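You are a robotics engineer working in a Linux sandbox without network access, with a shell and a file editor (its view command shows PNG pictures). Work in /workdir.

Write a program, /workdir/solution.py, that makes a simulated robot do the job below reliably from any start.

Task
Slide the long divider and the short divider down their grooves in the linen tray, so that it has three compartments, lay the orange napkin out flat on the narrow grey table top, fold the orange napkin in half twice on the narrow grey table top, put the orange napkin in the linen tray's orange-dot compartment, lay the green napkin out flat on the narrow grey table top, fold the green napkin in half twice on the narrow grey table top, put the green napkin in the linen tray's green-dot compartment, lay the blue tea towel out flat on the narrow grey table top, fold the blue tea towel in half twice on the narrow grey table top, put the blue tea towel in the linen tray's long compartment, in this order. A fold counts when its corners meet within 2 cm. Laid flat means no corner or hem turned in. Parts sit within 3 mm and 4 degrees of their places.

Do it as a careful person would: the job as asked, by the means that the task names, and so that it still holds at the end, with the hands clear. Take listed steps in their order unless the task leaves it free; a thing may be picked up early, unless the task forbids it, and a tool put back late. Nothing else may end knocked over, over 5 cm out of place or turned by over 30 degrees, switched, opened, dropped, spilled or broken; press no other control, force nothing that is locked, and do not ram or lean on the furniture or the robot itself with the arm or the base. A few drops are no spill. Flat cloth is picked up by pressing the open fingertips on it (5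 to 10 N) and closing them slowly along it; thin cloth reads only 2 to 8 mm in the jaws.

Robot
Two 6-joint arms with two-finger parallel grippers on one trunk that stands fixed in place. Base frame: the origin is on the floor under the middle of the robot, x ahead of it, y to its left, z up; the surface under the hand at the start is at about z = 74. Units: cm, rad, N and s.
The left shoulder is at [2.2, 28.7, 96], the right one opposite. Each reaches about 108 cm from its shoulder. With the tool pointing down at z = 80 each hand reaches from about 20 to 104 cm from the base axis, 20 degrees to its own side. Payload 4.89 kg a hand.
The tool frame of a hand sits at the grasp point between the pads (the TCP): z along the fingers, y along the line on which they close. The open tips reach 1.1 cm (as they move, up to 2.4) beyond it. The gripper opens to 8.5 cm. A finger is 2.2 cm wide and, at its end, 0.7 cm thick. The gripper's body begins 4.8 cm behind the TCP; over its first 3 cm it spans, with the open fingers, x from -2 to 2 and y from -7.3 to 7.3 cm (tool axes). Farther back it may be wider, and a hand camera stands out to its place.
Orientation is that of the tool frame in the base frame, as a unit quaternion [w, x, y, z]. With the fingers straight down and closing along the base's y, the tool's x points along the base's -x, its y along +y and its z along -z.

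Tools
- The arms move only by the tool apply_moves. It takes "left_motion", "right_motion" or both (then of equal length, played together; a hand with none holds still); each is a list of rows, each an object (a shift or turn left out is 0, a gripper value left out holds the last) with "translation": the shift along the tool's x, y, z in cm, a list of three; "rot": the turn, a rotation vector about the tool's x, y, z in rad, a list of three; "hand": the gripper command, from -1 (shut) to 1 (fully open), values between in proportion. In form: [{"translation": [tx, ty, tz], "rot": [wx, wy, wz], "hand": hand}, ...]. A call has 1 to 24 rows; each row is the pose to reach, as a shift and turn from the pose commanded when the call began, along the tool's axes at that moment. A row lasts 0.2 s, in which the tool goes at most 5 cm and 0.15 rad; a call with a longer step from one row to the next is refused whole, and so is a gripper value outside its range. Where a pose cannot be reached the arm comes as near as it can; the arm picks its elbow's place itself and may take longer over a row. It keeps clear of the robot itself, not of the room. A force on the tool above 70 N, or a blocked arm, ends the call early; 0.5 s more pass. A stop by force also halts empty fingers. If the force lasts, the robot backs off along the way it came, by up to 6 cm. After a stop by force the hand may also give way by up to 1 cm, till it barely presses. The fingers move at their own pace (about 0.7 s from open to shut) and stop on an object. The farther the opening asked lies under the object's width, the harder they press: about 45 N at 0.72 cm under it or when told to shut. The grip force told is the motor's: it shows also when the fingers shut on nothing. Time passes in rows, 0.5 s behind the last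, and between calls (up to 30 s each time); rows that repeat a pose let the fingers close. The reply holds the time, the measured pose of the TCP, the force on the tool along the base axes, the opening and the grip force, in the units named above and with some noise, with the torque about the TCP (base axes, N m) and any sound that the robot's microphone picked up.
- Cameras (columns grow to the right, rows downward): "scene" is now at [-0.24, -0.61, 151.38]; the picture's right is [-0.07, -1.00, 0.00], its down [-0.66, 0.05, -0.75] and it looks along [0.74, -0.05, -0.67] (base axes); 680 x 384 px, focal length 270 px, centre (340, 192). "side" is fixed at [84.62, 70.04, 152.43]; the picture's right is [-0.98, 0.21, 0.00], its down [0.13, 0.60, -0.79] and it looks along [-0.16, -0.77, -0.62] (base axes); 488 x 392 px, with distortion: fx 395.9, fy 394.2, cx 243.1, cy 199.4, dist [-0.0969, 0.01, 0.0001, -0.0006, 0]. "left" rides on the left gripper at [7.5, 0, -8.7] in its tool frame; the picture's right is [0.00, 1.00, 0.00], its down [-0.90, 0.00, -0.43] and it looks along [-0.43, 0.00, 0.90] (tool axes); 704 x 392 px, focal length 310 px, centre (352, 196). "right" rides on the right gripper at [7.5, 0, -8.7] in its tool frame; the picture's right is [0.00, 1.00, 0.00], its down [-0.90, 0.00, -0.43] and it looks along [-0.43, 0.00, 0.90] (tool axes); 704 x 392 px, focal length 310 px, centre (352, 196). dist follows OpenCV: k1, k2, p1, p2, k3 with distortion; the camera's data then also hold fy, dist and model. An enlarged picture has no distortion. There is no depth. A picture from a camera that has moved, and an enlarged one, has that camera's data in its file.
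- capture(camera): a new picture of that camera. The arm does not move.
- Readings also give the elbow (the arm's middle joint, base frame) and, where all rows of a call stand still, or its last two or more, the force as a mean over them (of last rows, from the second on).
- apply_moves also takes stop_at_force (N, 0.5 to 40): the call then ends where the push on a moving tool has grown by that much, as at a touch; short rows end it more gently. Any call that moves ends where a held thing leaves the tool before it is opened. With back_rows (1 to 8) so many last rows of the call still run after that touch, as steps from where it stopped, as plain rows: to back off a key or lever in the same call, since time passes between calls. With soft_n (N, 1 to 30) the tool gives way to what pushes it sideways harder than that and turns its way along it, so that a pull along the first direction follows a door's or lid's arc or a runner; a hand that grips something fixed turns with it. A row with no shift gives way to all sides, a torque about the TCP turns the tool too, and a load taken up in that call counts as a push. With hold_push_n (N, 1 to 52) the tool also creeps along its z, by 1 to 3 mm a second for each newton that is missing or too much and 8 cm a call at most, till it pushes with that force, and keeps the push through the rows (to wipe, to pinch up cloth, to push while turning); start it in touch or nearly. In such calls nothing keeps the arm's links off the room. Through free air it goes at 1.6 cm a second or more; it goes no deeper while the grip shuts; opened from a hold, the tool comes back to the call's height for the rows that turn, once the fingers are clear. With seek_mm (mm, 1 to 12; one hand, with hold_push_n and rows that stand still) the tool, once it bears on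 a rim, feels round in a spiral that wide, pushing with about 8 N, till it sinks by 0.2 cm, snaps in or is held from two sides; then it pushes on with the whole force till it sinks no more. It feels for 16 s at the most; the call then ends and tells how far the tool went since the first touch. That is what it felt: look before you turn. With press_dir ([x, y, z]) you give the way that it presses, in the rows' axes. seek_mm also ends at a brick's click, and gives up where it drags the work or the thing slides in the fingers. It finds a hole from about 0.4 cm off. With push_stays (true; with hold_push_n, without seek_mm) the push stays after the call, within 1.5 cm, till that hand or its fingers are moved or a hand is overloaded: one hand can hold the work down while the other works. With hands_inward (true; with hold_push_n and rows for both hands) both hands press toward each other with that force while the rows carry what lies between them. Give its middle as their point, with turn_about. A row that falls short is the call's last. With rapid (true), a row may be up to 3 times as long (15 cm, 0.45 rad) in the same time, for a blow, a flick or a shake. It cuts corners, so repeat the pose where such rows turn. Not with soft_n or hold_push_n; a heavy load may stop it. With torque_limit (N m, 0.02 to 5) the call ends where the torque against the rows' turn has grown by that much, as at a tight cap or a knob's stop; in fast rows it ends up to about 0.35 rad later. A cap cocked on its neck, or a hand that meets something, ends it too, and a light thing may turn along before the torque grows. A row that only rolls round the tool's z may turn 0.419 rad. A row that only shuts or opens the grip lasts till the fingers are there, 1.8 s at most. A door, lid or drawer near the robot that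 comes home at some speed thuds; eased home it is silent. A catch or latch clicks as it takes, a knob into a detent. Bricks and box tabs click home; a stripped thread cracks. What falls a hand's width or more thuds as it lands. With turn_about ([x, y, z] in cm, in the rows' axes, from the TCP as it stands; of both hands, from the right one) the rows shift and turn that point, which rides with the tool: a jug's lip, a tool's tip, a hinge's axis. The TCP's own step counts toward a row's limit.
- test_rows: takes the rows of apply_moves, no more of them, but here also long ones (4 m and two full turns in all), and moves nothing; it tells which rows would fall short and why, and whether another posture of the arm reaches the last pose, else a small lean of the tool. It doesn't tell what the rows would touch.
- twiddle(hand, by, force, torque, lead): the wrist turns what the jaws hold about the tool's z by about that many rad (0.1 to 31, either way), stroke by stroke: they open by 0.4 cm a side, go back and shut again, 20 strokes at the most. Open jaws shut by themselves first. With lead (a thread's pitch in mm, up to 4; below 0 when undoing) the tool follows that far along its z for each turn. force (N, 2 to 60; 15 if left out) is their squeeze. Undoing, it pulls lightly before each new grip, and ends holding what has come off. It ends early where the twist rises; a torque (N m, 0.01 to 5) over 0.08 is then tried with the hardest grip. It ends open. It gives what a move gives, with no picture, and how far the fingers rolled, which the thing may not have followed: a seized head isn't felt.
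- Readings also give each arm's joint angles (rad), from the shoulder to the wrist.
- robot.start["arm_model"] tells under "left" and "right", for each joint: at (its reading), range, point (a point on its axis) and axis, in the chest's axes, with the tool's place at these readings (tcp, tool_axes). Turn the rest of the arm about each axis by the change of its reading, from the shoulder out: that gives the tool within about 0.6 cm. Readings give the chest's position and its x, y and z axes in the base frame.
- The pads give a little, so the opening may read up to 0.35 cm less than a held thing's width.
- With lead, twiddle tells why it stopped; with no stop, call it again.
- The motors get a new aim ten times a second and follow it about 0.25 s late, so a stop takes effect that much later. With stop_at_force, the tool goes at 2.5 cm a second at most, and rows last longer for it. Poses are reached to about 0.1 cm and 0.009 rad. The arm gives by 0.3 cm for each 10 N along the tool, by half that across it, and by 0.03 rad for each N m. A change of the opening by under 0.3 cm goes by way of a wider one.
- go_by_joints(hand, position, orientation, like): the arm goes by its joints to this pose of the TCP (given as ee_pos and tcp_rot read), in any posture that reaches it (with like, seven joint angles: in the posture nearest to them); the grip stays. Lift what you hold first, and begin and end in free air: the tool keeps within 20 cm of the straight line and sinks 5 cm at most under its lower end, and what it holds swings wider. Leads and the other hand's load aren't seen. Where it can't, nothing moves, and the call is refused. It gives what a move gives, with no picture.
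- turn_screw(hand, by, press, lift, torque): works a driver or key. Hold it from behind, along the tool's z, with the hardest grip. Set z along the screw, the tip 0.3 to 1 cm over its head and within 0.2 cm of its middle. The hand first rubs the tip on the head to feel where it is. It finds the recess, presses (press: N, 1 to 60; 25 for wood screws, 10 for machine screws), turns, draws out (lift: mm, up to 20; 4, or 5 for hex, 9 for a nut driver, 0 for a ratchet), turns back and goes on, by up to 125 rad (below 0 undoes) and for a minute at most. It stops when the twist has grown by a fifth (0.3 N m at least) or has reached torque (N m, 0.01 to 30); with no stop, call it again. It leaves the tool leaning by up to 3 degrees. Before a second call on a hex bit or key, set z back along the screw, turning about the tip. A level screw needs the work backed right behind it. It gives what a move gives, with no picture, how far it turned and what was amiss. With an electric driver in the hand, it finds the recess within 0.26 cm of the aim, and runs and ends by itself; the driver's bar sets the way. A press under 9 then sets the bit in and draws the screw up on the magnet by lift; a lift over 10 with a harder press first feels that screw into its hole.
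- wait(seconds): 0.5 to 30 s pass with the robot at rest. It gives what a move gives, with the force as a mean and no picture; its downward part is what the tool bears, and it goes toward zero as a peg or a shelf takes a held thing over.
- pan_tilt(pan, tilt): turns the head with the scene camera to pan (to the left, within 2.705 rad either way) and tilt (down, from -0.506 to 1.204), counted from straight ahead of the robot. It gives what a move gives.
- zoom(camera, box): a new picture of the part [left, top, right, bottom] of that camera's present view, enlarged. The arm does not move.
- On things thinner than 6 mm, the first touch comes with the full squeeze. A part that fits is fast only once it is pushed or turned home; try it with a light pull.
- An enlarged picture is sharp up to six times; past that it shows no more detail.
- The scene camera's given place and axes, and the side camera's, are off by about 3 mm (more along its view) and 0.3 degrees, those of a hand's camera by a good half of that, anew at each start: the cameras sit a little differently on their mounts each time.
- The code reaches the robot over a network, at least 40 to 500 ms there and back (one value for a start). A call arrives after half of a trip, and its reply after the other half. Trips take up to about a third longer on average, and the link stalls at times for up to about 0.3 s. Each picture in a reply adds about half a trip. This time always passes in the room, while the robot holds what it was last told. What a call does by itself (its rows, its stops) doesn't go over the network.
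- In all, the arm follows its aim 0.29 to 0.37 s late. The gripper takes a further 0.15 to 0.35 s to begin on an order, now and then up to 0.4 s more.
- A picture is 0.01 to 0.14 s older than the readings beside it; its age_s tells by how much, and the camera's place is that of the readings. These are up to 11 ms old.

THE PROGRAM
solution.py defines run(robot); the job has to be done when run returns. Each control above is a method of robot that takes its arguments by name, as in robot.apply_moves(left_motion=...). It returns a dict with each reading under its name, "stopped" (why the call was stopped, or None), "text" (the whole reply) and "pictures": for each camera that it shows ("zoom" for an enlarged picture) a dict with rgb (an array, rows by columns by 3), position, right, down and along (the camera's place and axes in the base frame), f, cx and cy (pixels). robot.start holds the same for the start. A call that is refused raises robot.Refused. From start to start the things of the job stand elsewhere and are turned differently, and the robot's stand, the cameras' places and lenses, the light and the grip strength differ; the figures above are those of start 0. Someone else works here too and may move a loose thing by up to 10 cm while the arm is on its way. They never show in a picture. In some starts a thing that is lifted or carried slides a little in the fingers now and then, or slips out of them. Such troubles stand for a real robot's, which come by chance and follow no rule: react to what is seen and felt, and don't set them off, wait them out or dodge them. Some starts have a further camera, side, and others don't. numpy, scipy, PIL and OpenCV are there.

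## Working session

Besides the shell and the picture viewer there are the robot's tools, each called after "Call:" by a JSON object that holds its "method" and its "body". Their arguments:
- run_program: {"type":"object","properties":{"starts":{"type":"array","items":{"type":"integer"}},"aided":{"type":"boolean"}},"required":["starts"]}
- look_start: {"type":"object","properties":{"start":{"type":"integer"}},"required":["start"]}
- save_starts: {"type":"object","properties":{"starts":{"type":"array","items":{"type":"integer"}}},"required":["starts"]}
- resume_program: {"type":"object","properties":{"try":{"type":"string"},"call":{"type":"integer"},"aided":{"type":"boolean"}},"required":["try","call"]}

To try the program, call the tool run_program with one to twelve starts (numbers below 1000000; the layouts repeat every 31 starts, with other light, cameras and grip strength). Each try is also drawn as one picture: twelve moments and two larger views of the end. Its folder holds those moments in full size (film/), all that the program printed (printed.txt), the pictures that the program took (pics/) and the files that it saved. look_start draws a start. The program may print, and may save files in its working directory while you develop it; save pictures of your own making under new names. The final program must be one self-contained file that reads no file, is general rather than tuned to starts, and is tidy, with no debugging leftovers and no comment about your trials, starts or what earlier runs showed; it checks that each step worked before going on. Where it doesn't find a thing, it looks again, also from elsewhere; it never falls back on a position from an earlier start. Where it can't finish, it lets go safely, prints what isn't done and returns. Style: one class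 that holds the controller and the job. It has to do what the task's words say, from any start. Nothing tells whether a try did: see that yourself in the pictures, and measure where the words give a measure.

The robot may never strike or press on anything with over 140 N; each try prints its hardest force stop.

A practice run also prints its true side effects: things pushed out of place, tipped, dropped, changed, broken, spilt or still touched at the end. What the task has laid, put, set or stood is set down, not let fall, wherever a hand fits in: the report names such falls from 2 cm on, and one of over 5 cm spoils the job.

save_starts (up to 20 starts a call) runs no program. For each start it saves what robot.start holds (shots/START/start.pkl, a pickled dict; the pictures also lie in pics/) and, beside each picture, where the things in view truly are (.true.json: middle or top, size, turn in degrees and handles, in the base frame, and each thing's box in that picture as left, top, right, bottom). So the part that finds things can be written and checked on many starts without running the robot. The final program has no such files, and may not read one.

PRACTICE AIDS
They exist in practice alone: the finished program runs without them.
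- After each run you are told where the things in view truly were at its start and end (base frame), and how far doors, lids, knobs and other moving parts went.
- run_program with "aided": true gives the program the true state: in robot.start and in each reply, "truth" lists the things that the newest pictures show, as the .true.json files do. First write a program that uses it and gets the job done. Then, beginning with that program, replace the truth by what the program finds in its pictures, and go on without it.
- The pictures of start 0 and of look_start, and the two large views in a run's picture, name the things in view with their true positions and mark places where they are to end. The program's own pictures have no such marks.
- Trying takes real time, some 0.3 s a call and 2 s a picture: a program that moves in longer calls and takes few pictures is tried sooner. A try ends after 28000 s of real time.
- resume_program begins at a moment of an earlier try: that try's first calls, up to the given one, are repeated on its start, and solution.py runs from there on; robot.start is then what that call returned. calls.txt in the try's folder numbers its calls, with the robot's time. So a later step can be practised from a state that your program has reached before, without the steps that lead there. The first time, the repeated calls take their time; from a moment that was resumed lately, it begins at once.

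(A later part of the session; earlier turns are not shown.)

```bash
cd /workdir; cat src/b_motion.py src/c_rigid.py
```

```text
class LinenJob:
    """The controller and the job."""

    def __init__(self, robot):
        self.robot = robot
        self.readings = robot.start
        self.white = {name: white_balance(picture["rgb"])
                      for name, picture in robot.start["pictures"].items()}
        self.mount = {name: np.zeros(6) for name in self.white}
        self.tray = None

    # ------------------------------------------------------------ moving

    def command(self, name, **arguments):
        reply = getattr(self.robot, name)(**arguments)
        if "left_ee_pos" in reply:
            self.readings = reply
        return reply

    def tool_frame(self, hand):
        axes = Rotation.from_quat(np.roll(self.readings[hand + "_tcp_rot"], -1)).as_matrix()
        return np.array(self.readings[hand + "_ee_pos"], float), axes

    def where(self, hand):
        return pose_of(hand, *self.tool_frame(hand))

    def gap(self, hand):
        return self.readings[hand + "_finger_gap"]

    def force(self, hand):
        return np.array(self.readings.get(hand + "_mean force", self.readings[hand + "_contact_force"]))

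    def rows(self, hand, poses, gaps):
        """Rows of apply_moves through these poses, from where the hand is now."""
        origin, start = self.tool_frame(hand)
        axes = tool_axes(poses)
        shifts = (poses[:, :3] - TIP * axes[:, :, 2] - origin) @ start
        turns = Rotation.from_matrix(start.T @ axes)
        rows, shift, turn = [], np.zeros(3), Rotation.identity()
        for k, gap in enumerate(gaps):
            step, twist = shifts[k] - shift, (turn.inv() * turns[k]).as_rotvec()
            shift = shift + unit(step) * min(norm(step), 4.97)
            turn = turn * Rotation.from_rotvec(unit(twist) * min(norm(twist), 0.149))
            rows.append({"translation": shift.round(4).tolist(), "rot": turn.as_rotvec().round(5).tolist()})
            if gap is not None:
                rows[-1]["hand"] = float(np.clip(2 * gap / OPEN - 1, -1, 1))
        return rows

    def play(self, tracks, **options):
        """Plays tracks, hand -> (poses, gaps). Returns why they were stopped, or None."""
        count = max(len(poses) for poses, _ in tracks.values())
        for first in range(0, count, 24):
            part = slice(first, first + 24)
            motions = {hand + "_motion": self.rows(hand, np.array(poses)[part], gaps[part])
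                       for hand, (poses, gaps) in tracks.items()}
            stopped = self.command("apply_moves", **motions, **options)["stopped"]
            if stopped:
                return stopped
        return None

    def plan(self, routes, speed):
        """Tracks of equal length through routes, hand -> waypoints; a waypoint is a pose, or
        (pose, gap). The hands reach their k-th waypoints together, at `speed` cm/s at most."""
        last = {hand: self.where(hand) for hand in routes}
        tracks = {hand: ([], []) for hand in routes}
        fine = np.linspace(0, 1, 21)
        for k in range(max(map(len, routes.values()))):
            legs, cost = {}, np.full(len(fine) - 1, 1e-6)
            for hand, route in routes.items():
                waypoint = route[min(k, len(route) - 1)]
                goal, gap = waypoint if isinstance(waypoint, tuple) else (waypoint, None)
                leg = within_reach(hand, last[hand] + fine[:, None] * (goal - last[hand]))
                axes = tool_axes(leg)
                turns = Rotation.from_matrix(np.swapaxes(axes[:-1], 1, 2) @ axes[1:]).magnitude()
                steps = norm(np.diff(leg[:, :3] - TIP * axes[:, :, 2], axis=0))
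                cost = np.max([cost, steps / (0.2 * speed), turns / 0.145], axis=0)
                legs[hand], last[hand] = (leg, gap), goal
            spent = np.concatenate([[0], np.cumsum(cost)])
            marks = np.linspace(0, spent[-1], int(np.ceil(spent[-1])) + 1)[1:]
            for hand, (leg, gap) in legs.items():
                tracks[hand][0].extend(np.array([np.interp(marks, spent, column) for column in leg.T]).T)
                tracks[hand][1].extend([gap] * len(marks))
        return tracks

    def clearance(self, tracks):
        """The least distance between the arms along these tracks."""
        poses = [np.array(tracks[hand][0]) if hand in tracks else self.where(hand) for hand in HANDS]
        gaps = [self.gap(hand) for hand in HANDS]
        gaps += [gap for _, wanted in tracks.values() for gap in wanted if gap is not None]
        return arm_clearance(*poses, max(gaps)).min()

    def move(self, speed=24.0, **routes):
        """Moves the hands through free air; raises Trouble where they do not get there."""
        tracks = self.plan(routes, speed)
        now = arm_clearance(self.where("left"), self.where("right"))
        if self.clearance(tracks) < min(0.0, now - 0.5):
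            raise Trouble("the arms would meet")
        stopped = self.play(tracks)
        if stopped:
            raise Trouble(stopped)
        for hand, (poses, _) in tracks.items():
            if norm(self.where(hand)[:3] - poses[-1][:3]) > 2:
                raise Trouble(f"the {hand} hand fell short")

    def feel(self, hand, goal, force, speed=2.5):
        """Moves a hand toward a pose till it meets this force. Returns whether it did."""
        return bool(self.play(self.plan({hand: [goal]}, speed), stop_at_force=force))

    def set_gap(self, gap, *hands):
        self.play({hand: ([self.where(hand)], [gap]) for hand in hands})

    def grip(self, *hands):
        """Shuts the fingers and waits till they press."""
        self.set_gap(0, *hands)
        for _ in range(4):
            if min(self.readings[hand + "_grip_force"] for hand in hands) > 15:
                break
            self.command("wait", seconds=0.5)

    def rise(self, z, *hands):
        self.move(**{hand: [shifted(self.where(hand), dz=max(z - self.where(hand)[2], 0))]
                     for hand in hands})

    # ------------------------------------------------------------ looking

    def look(self, hand):
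        """A view from a hand's camera, with the fingers and the other arm marked as in the way."""
        picture = self.command("capture", camera=hand)["pictures"][hand]
        view = View(picture, self.white[hand], self.mount[hand])
        view.hide_fingers()
        view.hide_spheres(*arm_spheres(OTHER[hand], self.where(OTHER[hand]), OPEN))
        return view

    def look_at(self, hand, target, height, yaw=0.0, slant=0.3):
        self.move(**{hand: [(self.viewpoint(hand, target, height, yaw, slant), OPEN)]})
        return self.look(hand)

    def look_closely(self, camera, box):
        picture = self.command("zoom", camera=camera, box=[int(v) for v in box])["pictures"]["zoom"]
        return View(picture, self.white[camera], self.mount[camera])

    @staticmethod
    def viewpoint(hand, target, height, yaw, slant=0.3):
        """The pose from which the hand's camera sees a point of the table `slant` ahead."""
        camera = np.asarray(target[:2]) - heading(yaw) * height * np.tan(slant)
        return pose(camera + heading(yaw) * CAMERA_AT[0], TABLE_Z + height + CAMERA_AT[2] - TIP, yaw)

    # ------------------------------------------------------------ the tray

    def survey(self, shift=0.0):
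        """Views of the whole table from both hands."""
        self.rise(92, *HANDS)
        self.move(left=[(self.viewpoint("left", (82, 5 + shift), 50, 0, 0.38), OPEN)],
                  right=[(self.viewpoint("right", (82, -55 + shift), 52, 0, 0.38), OPEN)])
        return [self.look(hand) for hand in HANDS]

    def locate_tray(self, view):
        """Updates the tray's place from a view. Returns whether the tray is there."""
        if self.tray is not None:
            place, _, fitting = fit_box([view], self.tray, TRAY_SIZE, TABLE_Z, TRAY_RIM_Z, (0.8, 0.3))
            if fitting > 0.6:
                self.tray = place
                return True
        place, score = match_rectangle(colour_map([view], "wood", TRAY_RIM_Z), TRAY_SIZE, 0.7, 0.06)
        options = [place + [0, 0, k * np.pi / 2] for k in range(4)]
        if self.tray is None:
            spot = rectangle(1.5, 1.5)
            place = max(options, key=lambda option: sum(
                view.share(colour, at_height(placed(option, dot + spot), TRAY_FLOOR_Z))
                for colour, dot in DOTS.items()))
        else:
            place = min(options, key=lambda option: abs(wrap(option[2] - self.tray[2])))
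        if score < 0.55:
            return False
        self.tray = fit_box([view], place, TRAY_SIZE, TABLE_Z, TRAY_RIM_Z, (1.5, 0.6, 0.3))[0]
        return True

    def measure_tray(self, overview):
        """Fits the tray in views from several sides, which also calibrates the right camera."""
        if not self.locate_tray(overview):
            raise Trouble("the tray is not in sight")
        outward = arm_bearing("right", self.tray)
        views = [overview] + [self.look_at("right", self.tray, 40, outward + turn, 0.36)
                              for turn in (-1.4, 1.4)]
        mount = self.mount["right"].copy()
        self.tray, _, fitting = fit_box(views, self.tray, TRAY_SIZE, TABLE_Z, TRAY_RIM_Z,
                                        (1.5, 0.6, 0.3), mount=mount)
        self.note("tray", self.tray, fitting, mount[:3], np.degrees(mount[3:]))
        if fitting < 0.6:
            raise Trouble("the views of the tray disagree")
        self.mount["right"] = mount
        overview.correct(mount)

    # ------------------------------------------------------------ the dividers

    def spot_divider(self, divider, views):
        """The rough place of a divider that stands outside the tray."""
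        image = colour_map(views, "brown", STAND_FLOOR_Z + DIVIDER_HEIGHT)
        image[beyond(self.tray, TRAY_SIZE, MAP) < 0.5] = 0
        place, score = match_rectangle(image, divider.size, 0.9, 0.025)
        self.note("spot", place, score)
        if score < 0.6:
            raise Trouble(f"the {divider.name} is not in sight")
        return place

    def measure_divider(self, divider, place):
        """The exact place of a divider (with any ribs toward its -x), its top's height, and the view."""
        z = STAND_FLOOR_Z + DIVIDER_HEIGHT - DIVIDER_CHAMFER
        for height in (29, 33, 26):
            view = self.look_at("right", place, height, handy_yaw("right", place, place[2], np.pi), 0.0)
            found, size, fitting = fit_box([view], place, divider.size, z, z, (1.5, 1.5, 0.5, 0.25), 0.5)
            found, size[1] = centre_between_ends(view, found, size[1], z)
            top = view.position[2] - (view.position[2] - z) * divider.size[1] / size[1] + DIVIDER_CHAMFER
            self.note("divider", found, size, fitting, top)
            foot = min((TABLE_Z, STAND_FLOOR_Z), key=lambda level: abs(level + DIVIDER_HEIGHT - top))
            if fitting < 0.5 or not abs(foot + DIVIDER_HEIGHT - top) < 0.4 or size[0] < 0.3:
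                place = self.spot_divider(divider, [view])
                continue
            lines = [at_height(placed(found, np.linspace([x, -1.3], [x, 1.3], 21)), top) for x in (-0.65, 0.65)]
            contrasts = [np.ptp(view.sample(view.value, view.project(line))) for line in lines]
            return found + [0, 0, np.pi * np.argmax(contrasts)], foot + DIVIDER_HEIGHT, view
        raise Trouble(f"the {divider.name} cannot be made out")

    @staticmethod
    def clear_spot(view, place, offsets, width):
        """Of these offsets along a thing, the first with the least cloth where the fingers go."""
        footprint = np.stack(np.meshgrid(np.linspace(-width, width, 9), np.linspace(-2, 2, 9)), -1)
        footprint = footprint[abs(footprint[..., 0]) > 0.5]
        return min(offsets, key=lambda offset: round(20 * sum(
            view.share(colour, at_height(placed(place, footprint + [0, offset]), TABLE_Z + 2))
            for colour in ("orange", "green", "blue"))))

    @staticmethod
    def carrying_yaws(hand, start, goal, period):
        """The hand's yaws for taking a long thing across its width at one place and setting it down
        at another. The thing looks the same when turned by `period`."""
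        options = []
        for half_turns in (-1, 0, 1):
            first = handy_yaw(hand, start, start[2] + np.pi / 2, np.pi) + half_turns * np.pi
            second = handy_yaw(hand, goal, first + goal[2] - start[2], period)
            rolls = abs(first - arm_bearing(hand, start)), abs(second - arm_bearing(hand, goal))
            options.append((max(rolls), first, second))
        return min(options)[1:]

    def fit_divider(self, divider, views):
        place, top, view = self.measure_divider(divider, self.spot_divider(divider, views))
        offsets = (2.4, -2.4, 4, -4, 6, -6) if divider.ribbed else (0, 2, -2, 4, -4, 5.5, -5.5)
        hold = (0, self.clear_spot(view, place, offsets, 2.0))
        seat = compose(self.tray, divider.seat)
        first, second = self.carrying_yaws("right", place, seat, np.pi * (1 + divider.ribbed))
        seat[2] = place[2] + second - first
        take = pose(placed(place, hold), top - DIVIDER_GRIP, first)
        self.move(right=[(shifted(take, dz=6), 2.6), shifted(take, dz=3)])
        if self.feel("right", take, 6):
            raise Trouble(f"the fingers met the {divider.name}")
        self.grip("right")
        held = self.where("right")
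        along = heading(place[2] + np.pi / 2)
        hold, pitch = (0, (held[:2] - place[:2]) @ along), held[4:] @ along
        home = pose(placed(seat, hold), TRAY_FLOOR_Z + DIVIDER_HEIGHT + held[2] - top, second,
                    pitch * heading(seat[2] + np.pi / 2))
        self.move(right=[shifted(held, dz=2)], speed=8)
        self.move(right=[shifted(take, dz=13), shifted(home, dz=13), shifted(home, dz=5.0)])
        self.show("above", "right")
        for depth, speed in ((3.3, 0.7), (0.4, 1.8)):
            goal = self.where("right")
            goal[2] = home[2] + depth
            self.play(self.plan({"right": [goal]}, speed), soft_n=1)
            self.note("down", self.where("right") - home, self.force("right"))
        for _ in range(3):
            self.feel("right", shifted(self.where("right"), dz=-1.6), 12)
            self.note("home", self.where("right") - home, self.force("right"))
            if self.where("right")[2] < home[2] + 0.35:
                break
            self.play({"right": ([self.where("right")] * 6, [None] * 6)}, hold_push_n=18, seek_mm=4)
            self.note("seek", self.where("right") - home, self.readings["text"][:300])
        self.set_gap(2.6, "right")
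        self.rise(90, "right")
        view = self.look_at("right", self.tray, 48, 0, 0.36)
        self.note("tray", self.locate_tray(view), self.tray)

    # ------------------------------------------------------------ the stand

    def locate_stand(self, views):
        image = colour_map(views, "wood", TABLE_Z + 0.9)
        image[beyond(self.tray, TRAY_SIZE, MAP) < 2] = 0
        place, score = match_rectangle(image, STAND_SIZE, 0.4, 0.04)
        self.note("stand", place, score)
        if score < 0.5:
            raise Trouble("the stand is not in sight")
        return place

    def carry_stand(self, place, goal, floor):
        view = self.look_at("right", place, 30, 0, 0.15)
        place = self.locate_stand([view])
        hold = (0, self.clear_spot(view, place, (4.6, -4.6, 0), 5.0))
        first, second = self.carrying_yaws("right", place, goal, np.pi)
        goal = np.append(goal[:2], place[2] + second - first)
        take = pose(placed(place, hold), TABLE_Z - 0.1, first)
        put = pose(placed(goal, hold), floor - 0.1, second)
        self.move(right=[shifted(take, dz=8), shifted(take, dz=2.2)])
        self.feel("right", take, 6)
        self.grip("right")
        self.show("gripped", "right")
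        self.move(right=[shifted(take, dz=9), shifted(put, dz=9), shifted(put, dz=1.2)])
        self.show("carried", "right")
        self.feel("right", shifted(put, dz=-0.5), 3)
        self.show("put", "right")
        self.set_gap(7, "right")
        self.rise(88, "right")
        return place
```

```bash
cd /workdir; cat src/d_cloth.py src/z_dev.py src/e6.py
```

```text
    # ------------------------------------------------------------ handling cloth

    def view_cloth(self, cloth, y):
        """The shape of a cloth that lies near this y."""
        self.rise(84, *HANDS)
        y = np.clip(y, -25, 15)
        self.move(**{hand: [(self.viewpoint(hand, (83, y + 13 * SIDE[hand]), 47, 0, 0.4), OPEN)]
                     for hand in HANDS})
        return Shape([self.look(hand) for hand in HANDS], cloth.colour)

    def pinch(self, grasps, gap, push=6):
        """Presses the open fingers on the cloth at these poses and closes them along it."""
        self.move(**{hand: [(shifted(grasp, dz=7), gap), shifted(grasp, dz=1.0)]
                     for hand, grasp in grasps.items()})
        gaps = [gap] * 4 + list(np.linspace(gap, 0, 5)[1:])
        self.play({hand: ([self.where(hand)] * len(gaps), gaps) for hand in grasps}, hold_push_n=push)
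        self.show("pinch", *grasps)
        if min(self.readings[hand + "_grip_force"] for hand in grasps) < 15:
            self.grip(*grasps)
            self.show("pinch+", *grasps)

    def move_heap(self, hand, shape, goal, floor=TABLE_Z):
        grasp = within_reach(hand, pose(shape.centre, TABLE_Z + 0.3, arm_bearing(hand, shape.centre)))
        self.move(**{hand: [(shifted(grasp, dz=10), 6), shifted(grasp, dz=2.5)]})
        self.feel(hand, grasp, 5)
        self.grip(hand)
        put = pose(goal, floor + 3, arm_bearing(hand, np.array(goal)))
        self.move(**{hand: [shifted(grasp, dz=20), shifted(put, dz=17), put]})
        self.set_gap(6, hand)
        self.rise(90, hand)

    def route_is_safe(self, routes):
        """Whether the hands can go through these poses together."""
        fine = np.linspace(0, 1, 6)[:, None, None]
        poses = {}
        for hand, route in routes.items():
            route = np.array(route)
            poses[hand] = within_reach(hand, (route[:-1] + fine * np.diff(route, axis=0)).reshape(-1, 6))
            if abs(arm_at(hand, poses[hand]).roll).max() > MAX_ROLL:
                return False
        return arm_clearance(poses["left"], poses["right"], 4).min() > 1

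    def plan_spread(self, tips, shape, cloth, y):
        """Routes from the grasps of two tips to where the cloth hangs, and the way to lay it."""
        options = []
        for left, right in (tips, tips[::-1]):
            spots = [tip.xy - heading(tip.outward) * self.inset for tip in (left, right)]
            chord, middle = spots[0] - spots[1], np.mean(spots, 0)
            turn = wrap(np.pi / 2 - bearing(chord))
            if abs(turn) > 2.1:
                continue
            way = 1 if cross2(chord, shape.centre - middle) > 0 else -1
            hang = np.array([TABLE_FRONT + 4 if way > 0 else TABLE_BACK - 8, y])
            splay = np.clip((20 - norm(chord)) / 25, 0, 0.3)
            choices = []
            for hand, tip, spot in zip(HANDS, (left, right), spots):
                side = SIDE[hand]
                change = turn - way * side * self.slant - wrap(tip.outward - bearing(chord * side))
                choices.append([])
                for flip in (-1, 1):
                    first = handy_yaw(hand, spot, tip.outward + flip * np.pi / 2)
                    grasp = within_reach(hand, pose(spot, TABLE_Z, first, -side * splay * unit(chord)))
                    route = [grasp, shifted(grasp, dz=10)]
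                    for part in (0.5, 1):
                        outward = side * heading(bearing(chord) + part * turn)
                        route.append(pose(middle + part * (hang - middle) + outward * norm(chord) / 2,
                                          TABLE_Z + self.hang + 10 * (part - 1), first + part * change,
                                          -splay * outward))
                    if norm(grasp[4:]) < 0.45:
                        choices[-1].append(route)
            for routes in product(*choices):
                cost = abs(turn) + sum(0.2 * abs(route[-1][3] + route[0][3]) + 3 * norm(route[0][4:]) for route in routes)
                options.append((cost, dict(zip(HANDS, routes)), way))
        for _, routes, way in sorted(options, key=lambda option: option[0]):
            if self.route_is_safe(routes):
                return routes, way
        return None

    def spread(self, routes, way, cloth):
        self.pinch({hand: route[0] for hand, route in routes.items()}, self.pinch_gap)
        self.tag = "pinched"; self.peek(routes["left"][0][:3], 5, "left")
        self.move(**{hand: route[1:] for hand, route in routes.items()})
        self.show("hang", *HANDS)
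        now = {hand: self.where(hand) for hand in HANDS}
        room = (np.hypot(*cloth.size) - (now["left"][1] - now["right"][1])) / 2
        stopped = self.play(self.plan({hand: [shifted(routes[hand][-1], dy=SIDE[hand] * room)] for hand in HANDS}, self.pull_speed),
                            stop_at_force=self.pull)
        now = {hand: self.where(hand) for hand in HANDS}
        width, y = now["left"][1] - now["right"][1], (now["left"][1] + now["right"][1]) / 2
        self.note("stretched", bool(stopped), width, self.corners(cloth.name))
        self.show("taut", *HANDS)
        self.tag = "taut"; self.peek([now["left"][0], y, TABLE_Z + self.hang / 2], 24)
        length = min(cloth.size) if width > max(cloth.size) - 6 else max(cloth.size)
        start = routes["left"][-1][0]
        end = start + way * 34
        path = [(start, length + 1), (start + way * 6, length - 5), (end - way * 7, 5), (end, 0.8)]
        splay = np.clip((20 - width) / 25, 0, 0.3)
        self.move(**{hand: [pose((x, y + SIDE[hand] * (width / 2 - 0.4)), TABLE_Z + z, routes[hand][-1][3], (0, -SIDE[hand] * splay)) for x, z in path]
                     for hand in HANDS}, speed=18)
        self.show("laid", *HANDS)
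        self.let_go(*HANDS)
        self.tag = ""

    def let_go(self, *hands):
        if self.unpinch:
            gaps = [0, 0, 0, 1, 2, 3, 4]
            self.play({hand: ([self.where(hand)] * len(gaps), gaps) for hand in hands}, hold_push_n=2)
        else:
            self.set_gap(4, *hands)

    def drag_out(self, tip, cloth, y):
        """Hangs a cloth from one tip and lays it out across the table."""
        hand = "left" if tip.xy[1] > y else "right"
        spot = tip.xy - heading(tip.outward) * self.inset
        grasp = within_reach(hand, pose(spot, TABLE_Z, handy_yaw(hand, spot, tip.outward + np.pi / 2, np.pi)))
        self.move(**{OTHER[hand]: [shifted(REST[OTHER[hand]], dy=10 * SIDE[OTHER[hand]])]})
        self.pinch({hand: grasp}, self.pinch_gap)
        length = np.hypot(*cloth.size)
        yaw = grasp[3] + wrap(np.pi - tip.outward, np.pi)
        yaw = yaw if abs(yaw - arm_bearing(hand, spot)) < 2.4 else handy_yaw(hand, spot, yaw, np.pi)
        top = pose((96, y), TABLE_Z + length, yaw)
        self.move(**{hand: [shifted(grasp, dz=18), top]})
        self.play({hand: (within_reach(hand, [shifted(top, dz=dz) for dz in (-8, -8, 0, 0) * 2 + (0,)]), [None] * 9)})
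        self.tag = "hung"; self.peek([96, y, TABLE_Z + length / 2], 26); self.tag = ""
        self.move(**{hand: [pose((90, y), TABLE_Z + length - 12, yaw), pose((70, y), TABLE_Z + 7, yaw),
                            pose((63.5, y), TABLE_Z + 0.8, yaw)]}, speed=18)
        self.let_go(hand)

import time, json, traceback
STARTS={(81.7,-57.0):0,(83.5,-62.6):1,(82.7,-57.8):2,(82.7,-62.4):3,(81.3,-57.6):4,(82.3,-64.7):5,(84.8,-63.9):6,(81.9,-59.8):7,(81.3,-58.1):8,(82.6,-56.0):9,(83.2,-55.7):10,(83.8,-66.3):11,(84.5,-72.0):12,(82.3,-59.2):13,(83.1,-60.2):14,(82.8,-67.0):15,(82.5,-59.1):16,(81.8,-58.0):17,(84.6,-55.6):18,(85.8,-57.3):19,(81.7,-56.9):20,(83.2,-60.3):21,(82.8,-65.2):22,(82.8,-58.3):23,(80.9,-72.8):24,(84.0,-57.9):25,(83.2,-59.5):26,(85.8,-59.2):27,(82.6,-56.3):28,(83.0,-63.5):29,(82.9,-55.8):30}
class Dev(LinenJob):
    def __init__(self,robot):
        self.T={}; self.t0=time.time(); self.f=open('log.txt','w'); self.np=0; self.nc=0; self.tag=''
        self.readings=robot.start
        self.take_truth(robot.start)
        if 'linen tray' in self.T:
            c=self.T['linen tray']['centre']
            self.layout=STARTS[min(STARTS,key=lambda k:np.hypot(k[0]-c[0],k[1]-c[1]))]
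        super().__init__(robot)
    def take_truth(self,r):
        for t in r.get('truth',[]): self.T[t['name']]=t
    def note(self,*a):
        def f(x):
            if isinstance(x,(np.ndarray,float,np.floating)): return np.round(np.asarray(x,float),2).tolist()
            if isinstance(x,dict): return {k:f(v) for k,v in x.items()}
            if isinstance(x,(list,tuple)): return [f(v) for v in x]
            return x
        print(f"{self.readings.get('clock',0):6.1f} {time.time()-self.t0:5.0f} c{self.nc} p{self.np}",*[f(x) for x in a],file=self.f,flush=True)
    def command(self,name,**kw):
        r=super().command(name,**kw); self.nc+=1
        self.take_truth(r)
        if r.get('stopped') and 'by as much as was asked' not in r['stopped']: self.note('   STOP',r['stopped'][:140])
        for k in r:
            if 'sound' in k or 'heard' in k: self.note('   SOUND',r[k])
        if name in ('capture','zoom'):
            pic=list(r['pictures'].values())[0]; self.np+=1
            import sys
            fr=sys._getframe(2); fn=fr.f_code.co_name
            n=f"p{self.np:03d}_{kw['camera']}{'Z' if name=='zoom' else ''}_{self.tag or fn}"
            cv2.imwrite(n+'.png',pic['rgb'][:,:,::-1],[cv2.IMWRITE_PNG_COMPRESSION,1])
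            meta={k:(v.tolist() if isinstance(v,np.ndarray) else v) for k,v in pic.items() if k!='rgb'}
            meta['truth']=self.T; meta['now']={k:v for k,v in self.readings.items() if k.startswith(('left_','right_','clock'))}
            meta['white']=self.white[kw['camera']].tolist(); meta['mount']=self.mount[kw['camera']].tolist()
            json.dump(meta,open(n+'.json','w'))
        return r
    def show(self,tag,*hs):
        n=self.readings
        for h in hs: self.note(tag,h,self.where(h),'F',self.force(h),'gap',n[h+'_finger_gap'],'gf',n[h+'_grip_force'])
    def zoom_at(self,view,camera,point,half):
        u,v=view.project(point); h,w=view.hue.shape
        hh=max(view.focal*half/norm(np.asarray(point)-view.position),h/12); hw=hh*w/h
        u=np.clip(u,hw,w-hw); v=np.clip(v,hh,h-hh)
        return self.look_closely(camera,[u-hw,v-hh,u+hw,v+hh])
    def corners(self,name): return np.array(self.T[name]['corners'])
def _peek(self,point,half,cam='scene'):
    if cam=='scene':
        v=View(self.robot.start['pictures']['scene'],self.white['scene'],np.zeros(6)); self.zoom_at(v,'scene',np.array(point,float),half)
    else: self.command('capture',camera=cam)
Dev.peek=_peek
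ORDER=[0,1,2,3,4,8,10,13,14,16,17,9]
def fold_test(b,cloth,shape,y,v):
    place,size=shape.box(); K=shape.corners()   # far-left, near-left, near-right, far-right
    b.note('FOLD',place,size,b.corners(cloth.name))
    diag=v%2
    grasps={};routes={}
    for hand,far,near in (('left',K[0],K[1]),('right',K[3],K[2])):
        s=SIDE[hand]; ax=heading(place[2]); ay=heading(place[2]+np.pi/2)*s
        out=place[2]+s*np.pi/4*diag
        a=far-(ax*0.85+ay*0.85 if diag else ax*1.2+ay*1.5)
        e=near+ax*2.0+((a-far)@ay)*ay
        yaw=handy_yaw(hand,a,out+np.pi/2,np.pi)
        if not diag: yaw=-s*np.pi/2+place[2]
        else: yaw=-s*np.pi/4+place[2]
        grasps[hand]=within_reach(hand,pose(a,TABLE_Z,yaw)); r=norm(a-e)/2
        routes[hand]=[pose(a+(e-a)*(1-np.cos(t))/2,TABLE_Z+0.8*r*np.sin(t)+1.2*t/np.pi,yaw-s*diag*t/2) for t in np.linspace(0,np.pi,7)[1:]]
    b.pinch(grasps,b.pinch_gap)
    b.move(speed=12,**routes); b.show('folded',*HANDS); b.note(b.corners(cloth.name))
    b.tag='fold1held'; b.peek([*place[:2],76],17); b.peek(0,0,'left')
    b.set_gap(3,*HANDS)
    b.tag='fold1'; shape=b.view_cloth(cloth,y); b.note('FOLD1',*shape.box(),b.corners(cloth.name))
    place,size=shape.box(); K=shape.corners(); ay=heading(place[2]+np.pi/2)
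    a=(K[2]+K[3])/2+ay*1.4; e=(K[0]+K[1])/2-ay*2.4; r=norm(a-e)/2
    b.move(left=[shifted(REST['left'],dy=12)])
    b.pinch({'right':pose(a,TABLE_Z,place[2])},5)
    b.move(speed=12,right=[pose(a+(e-a)*(1-np.cos(t))/2,TABLE_Z+0.8*r*np.sin(t)+1.6*t/np.pi,place[2]) for t in np.linspace(0,np.pi,7)[1:]])
    b.tag='fold2held'; b.peek([*place[:2],76],17); b.note(b.corners(cloth.name))
    b.set_gap(3,'right')
    b.tag='fold2'; shape=b.view_cloth(cloth,y); b.note('FOLD2',*shape.box(),b.corners(cloth.name))
    place,size=shape.box(); K=shape.corners(); ay=heading(place[2]+np.pi/2)
    a=(K[2]+K[3])/2+ay*1.6 if v%4<2 else place[:2]
    b.move(left=[shifted(REST['left'],dy=12)])
    b.pinch({'right':pose(a,TABLE_Z,place[2])},6)
    b.move(right=[pose(a,TABLE_Z+size[1]+4,place[2])],speed=14)
    b.tag='packet'; b.peek([*a,84],14); b.note(b.corners(cloth.name))
    d=(size[1]+2)*(v%4<2)
    b.move(right=[pose(a-ay*d*0.2,TABLE_Z+size[1]-2,place[2]),pose(a-ay*d,TABLE_Z+1.5,place[2])],speed=10)
    b.set_gap(3,'right')
    b.tag='put'; shape=b.view_cloth(cloth,y); b.note('PUT',*shape.box(),b.corners(cloth.name))
def run(robot):
    b=Dev(robot)
    n=ORDER.index(b.layout) if b.layout in ORDER else 0
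    cloth=CLOTHS[n%3]; v=n//3
    b.inset=1.2; b.pinch_gap=4; b.slant=np.pi/4; b.hang=32 if n%3<2 else 42; b.pull=3; b.pull_speed=1.6; b.unpinch=v%2
    b.note('variant',cloth.name,v)
    try:
        views=b.survey()
        b.move(left=[REST['left']])
        b.measure_tray(views[1])
        for d in DIVIDERS:
            b.fit_divider(d,views)
            b.note('TRUTH',[(b.T[n]['centre'],b.T[n]['yaw'],b.T[n]['tilt']) for n in ('linen tray',d.name)])
            views=[b.look_at('right',(75,-20),45,0,0.25)]
        b.carry_stand(b.locate_stand(views),compose(b.tray,(8,0,0)),TRAY_FLOOR_Z)
        views=b.survey()
        sh={c.colour:Shape(views,c.colour) for c in CLOTHS}
        end=sh['green'].outline[:,1].max()
        if cloth.colour!='orange':
            b.move_heap('right',sh['orange'],placed(b.tray,DOTS['orange']),TRAY_FLOOR_Z)
        if cloth.colour!='blue':
            b.move_heap('left',sh['blue'],(95,end-7)); y=end-42 if cloth.colour=='orange' else end-38
        else:
            b.move(left=[shifted(REST['left'],dy=12)])
            b.move_heap('right',sh['green'],placed(b.tray,DOTS['green']),TRAY_FLOOR_Z); y=min(0,end-30)
        at=sh[cloth.colour].centre[1]
        for it in range(6):
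            b.tag='state'; shape=b.view_cloth(cloth,at); at=y; b.tag=''
            K=b.corners(cloth.name); place,size=shape.box()
            b.note('STATE',it,shape.area,size,shape.corner_gaps(),K)
            if shape.area>0.93*size.prod() and shape.corner_gaps().max()<2.2 and size.min()>24 and (size[1]>size[0]-3):
                fold_test(b,cloth,shape,y,v); break
            if it==5: break
            tips=shape.tips()
            d=norm(np.array([t.xy for t in tips])[:,None]-K[:,:2]); who=d.argmin(1); true=d.min(1)<1.6
            b.note('tips',[(t.xy,t.angles,int(w) if ok else -1) for t,w,ok in zip(tips,who,true)])
            pairs=[]
            for i,j in combinations(range(len(tips)),2):
                dist=norm(tips[i].xy-tips[j].xy)
                sc=2*(int(true[i])+int(true[j]))-0.5*(tips[i].angles[1]+tips[j].angles[1])+dist/25
                if true[i] and true[j]:
                    if (who[i]-who[j])%2==0: continue
                    sc+=1
                elif v>=2: continue
                if dist>12: pairs.append((sc,i,j))
            for sc,i,j in sorted(pairs,reverse=True)[:12]:
                plan=b.plan_spread((tips[i],tips[j]),shape,cloth,y)
                if plan:
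                    b.note('spread',i,j,int(true[i]),int(true[j]),plan[1]); b.spread(*plan,cloth); break
            else:
                i=max(range(len(tips)),key=lambda i:2*true[i]-tips[i].angles[1])
                b.note('drag',i,int(true[i])); b.drag_out(tips[i],cloth,y)
    except Exception:
        b.note(traceback.format_exc())
```

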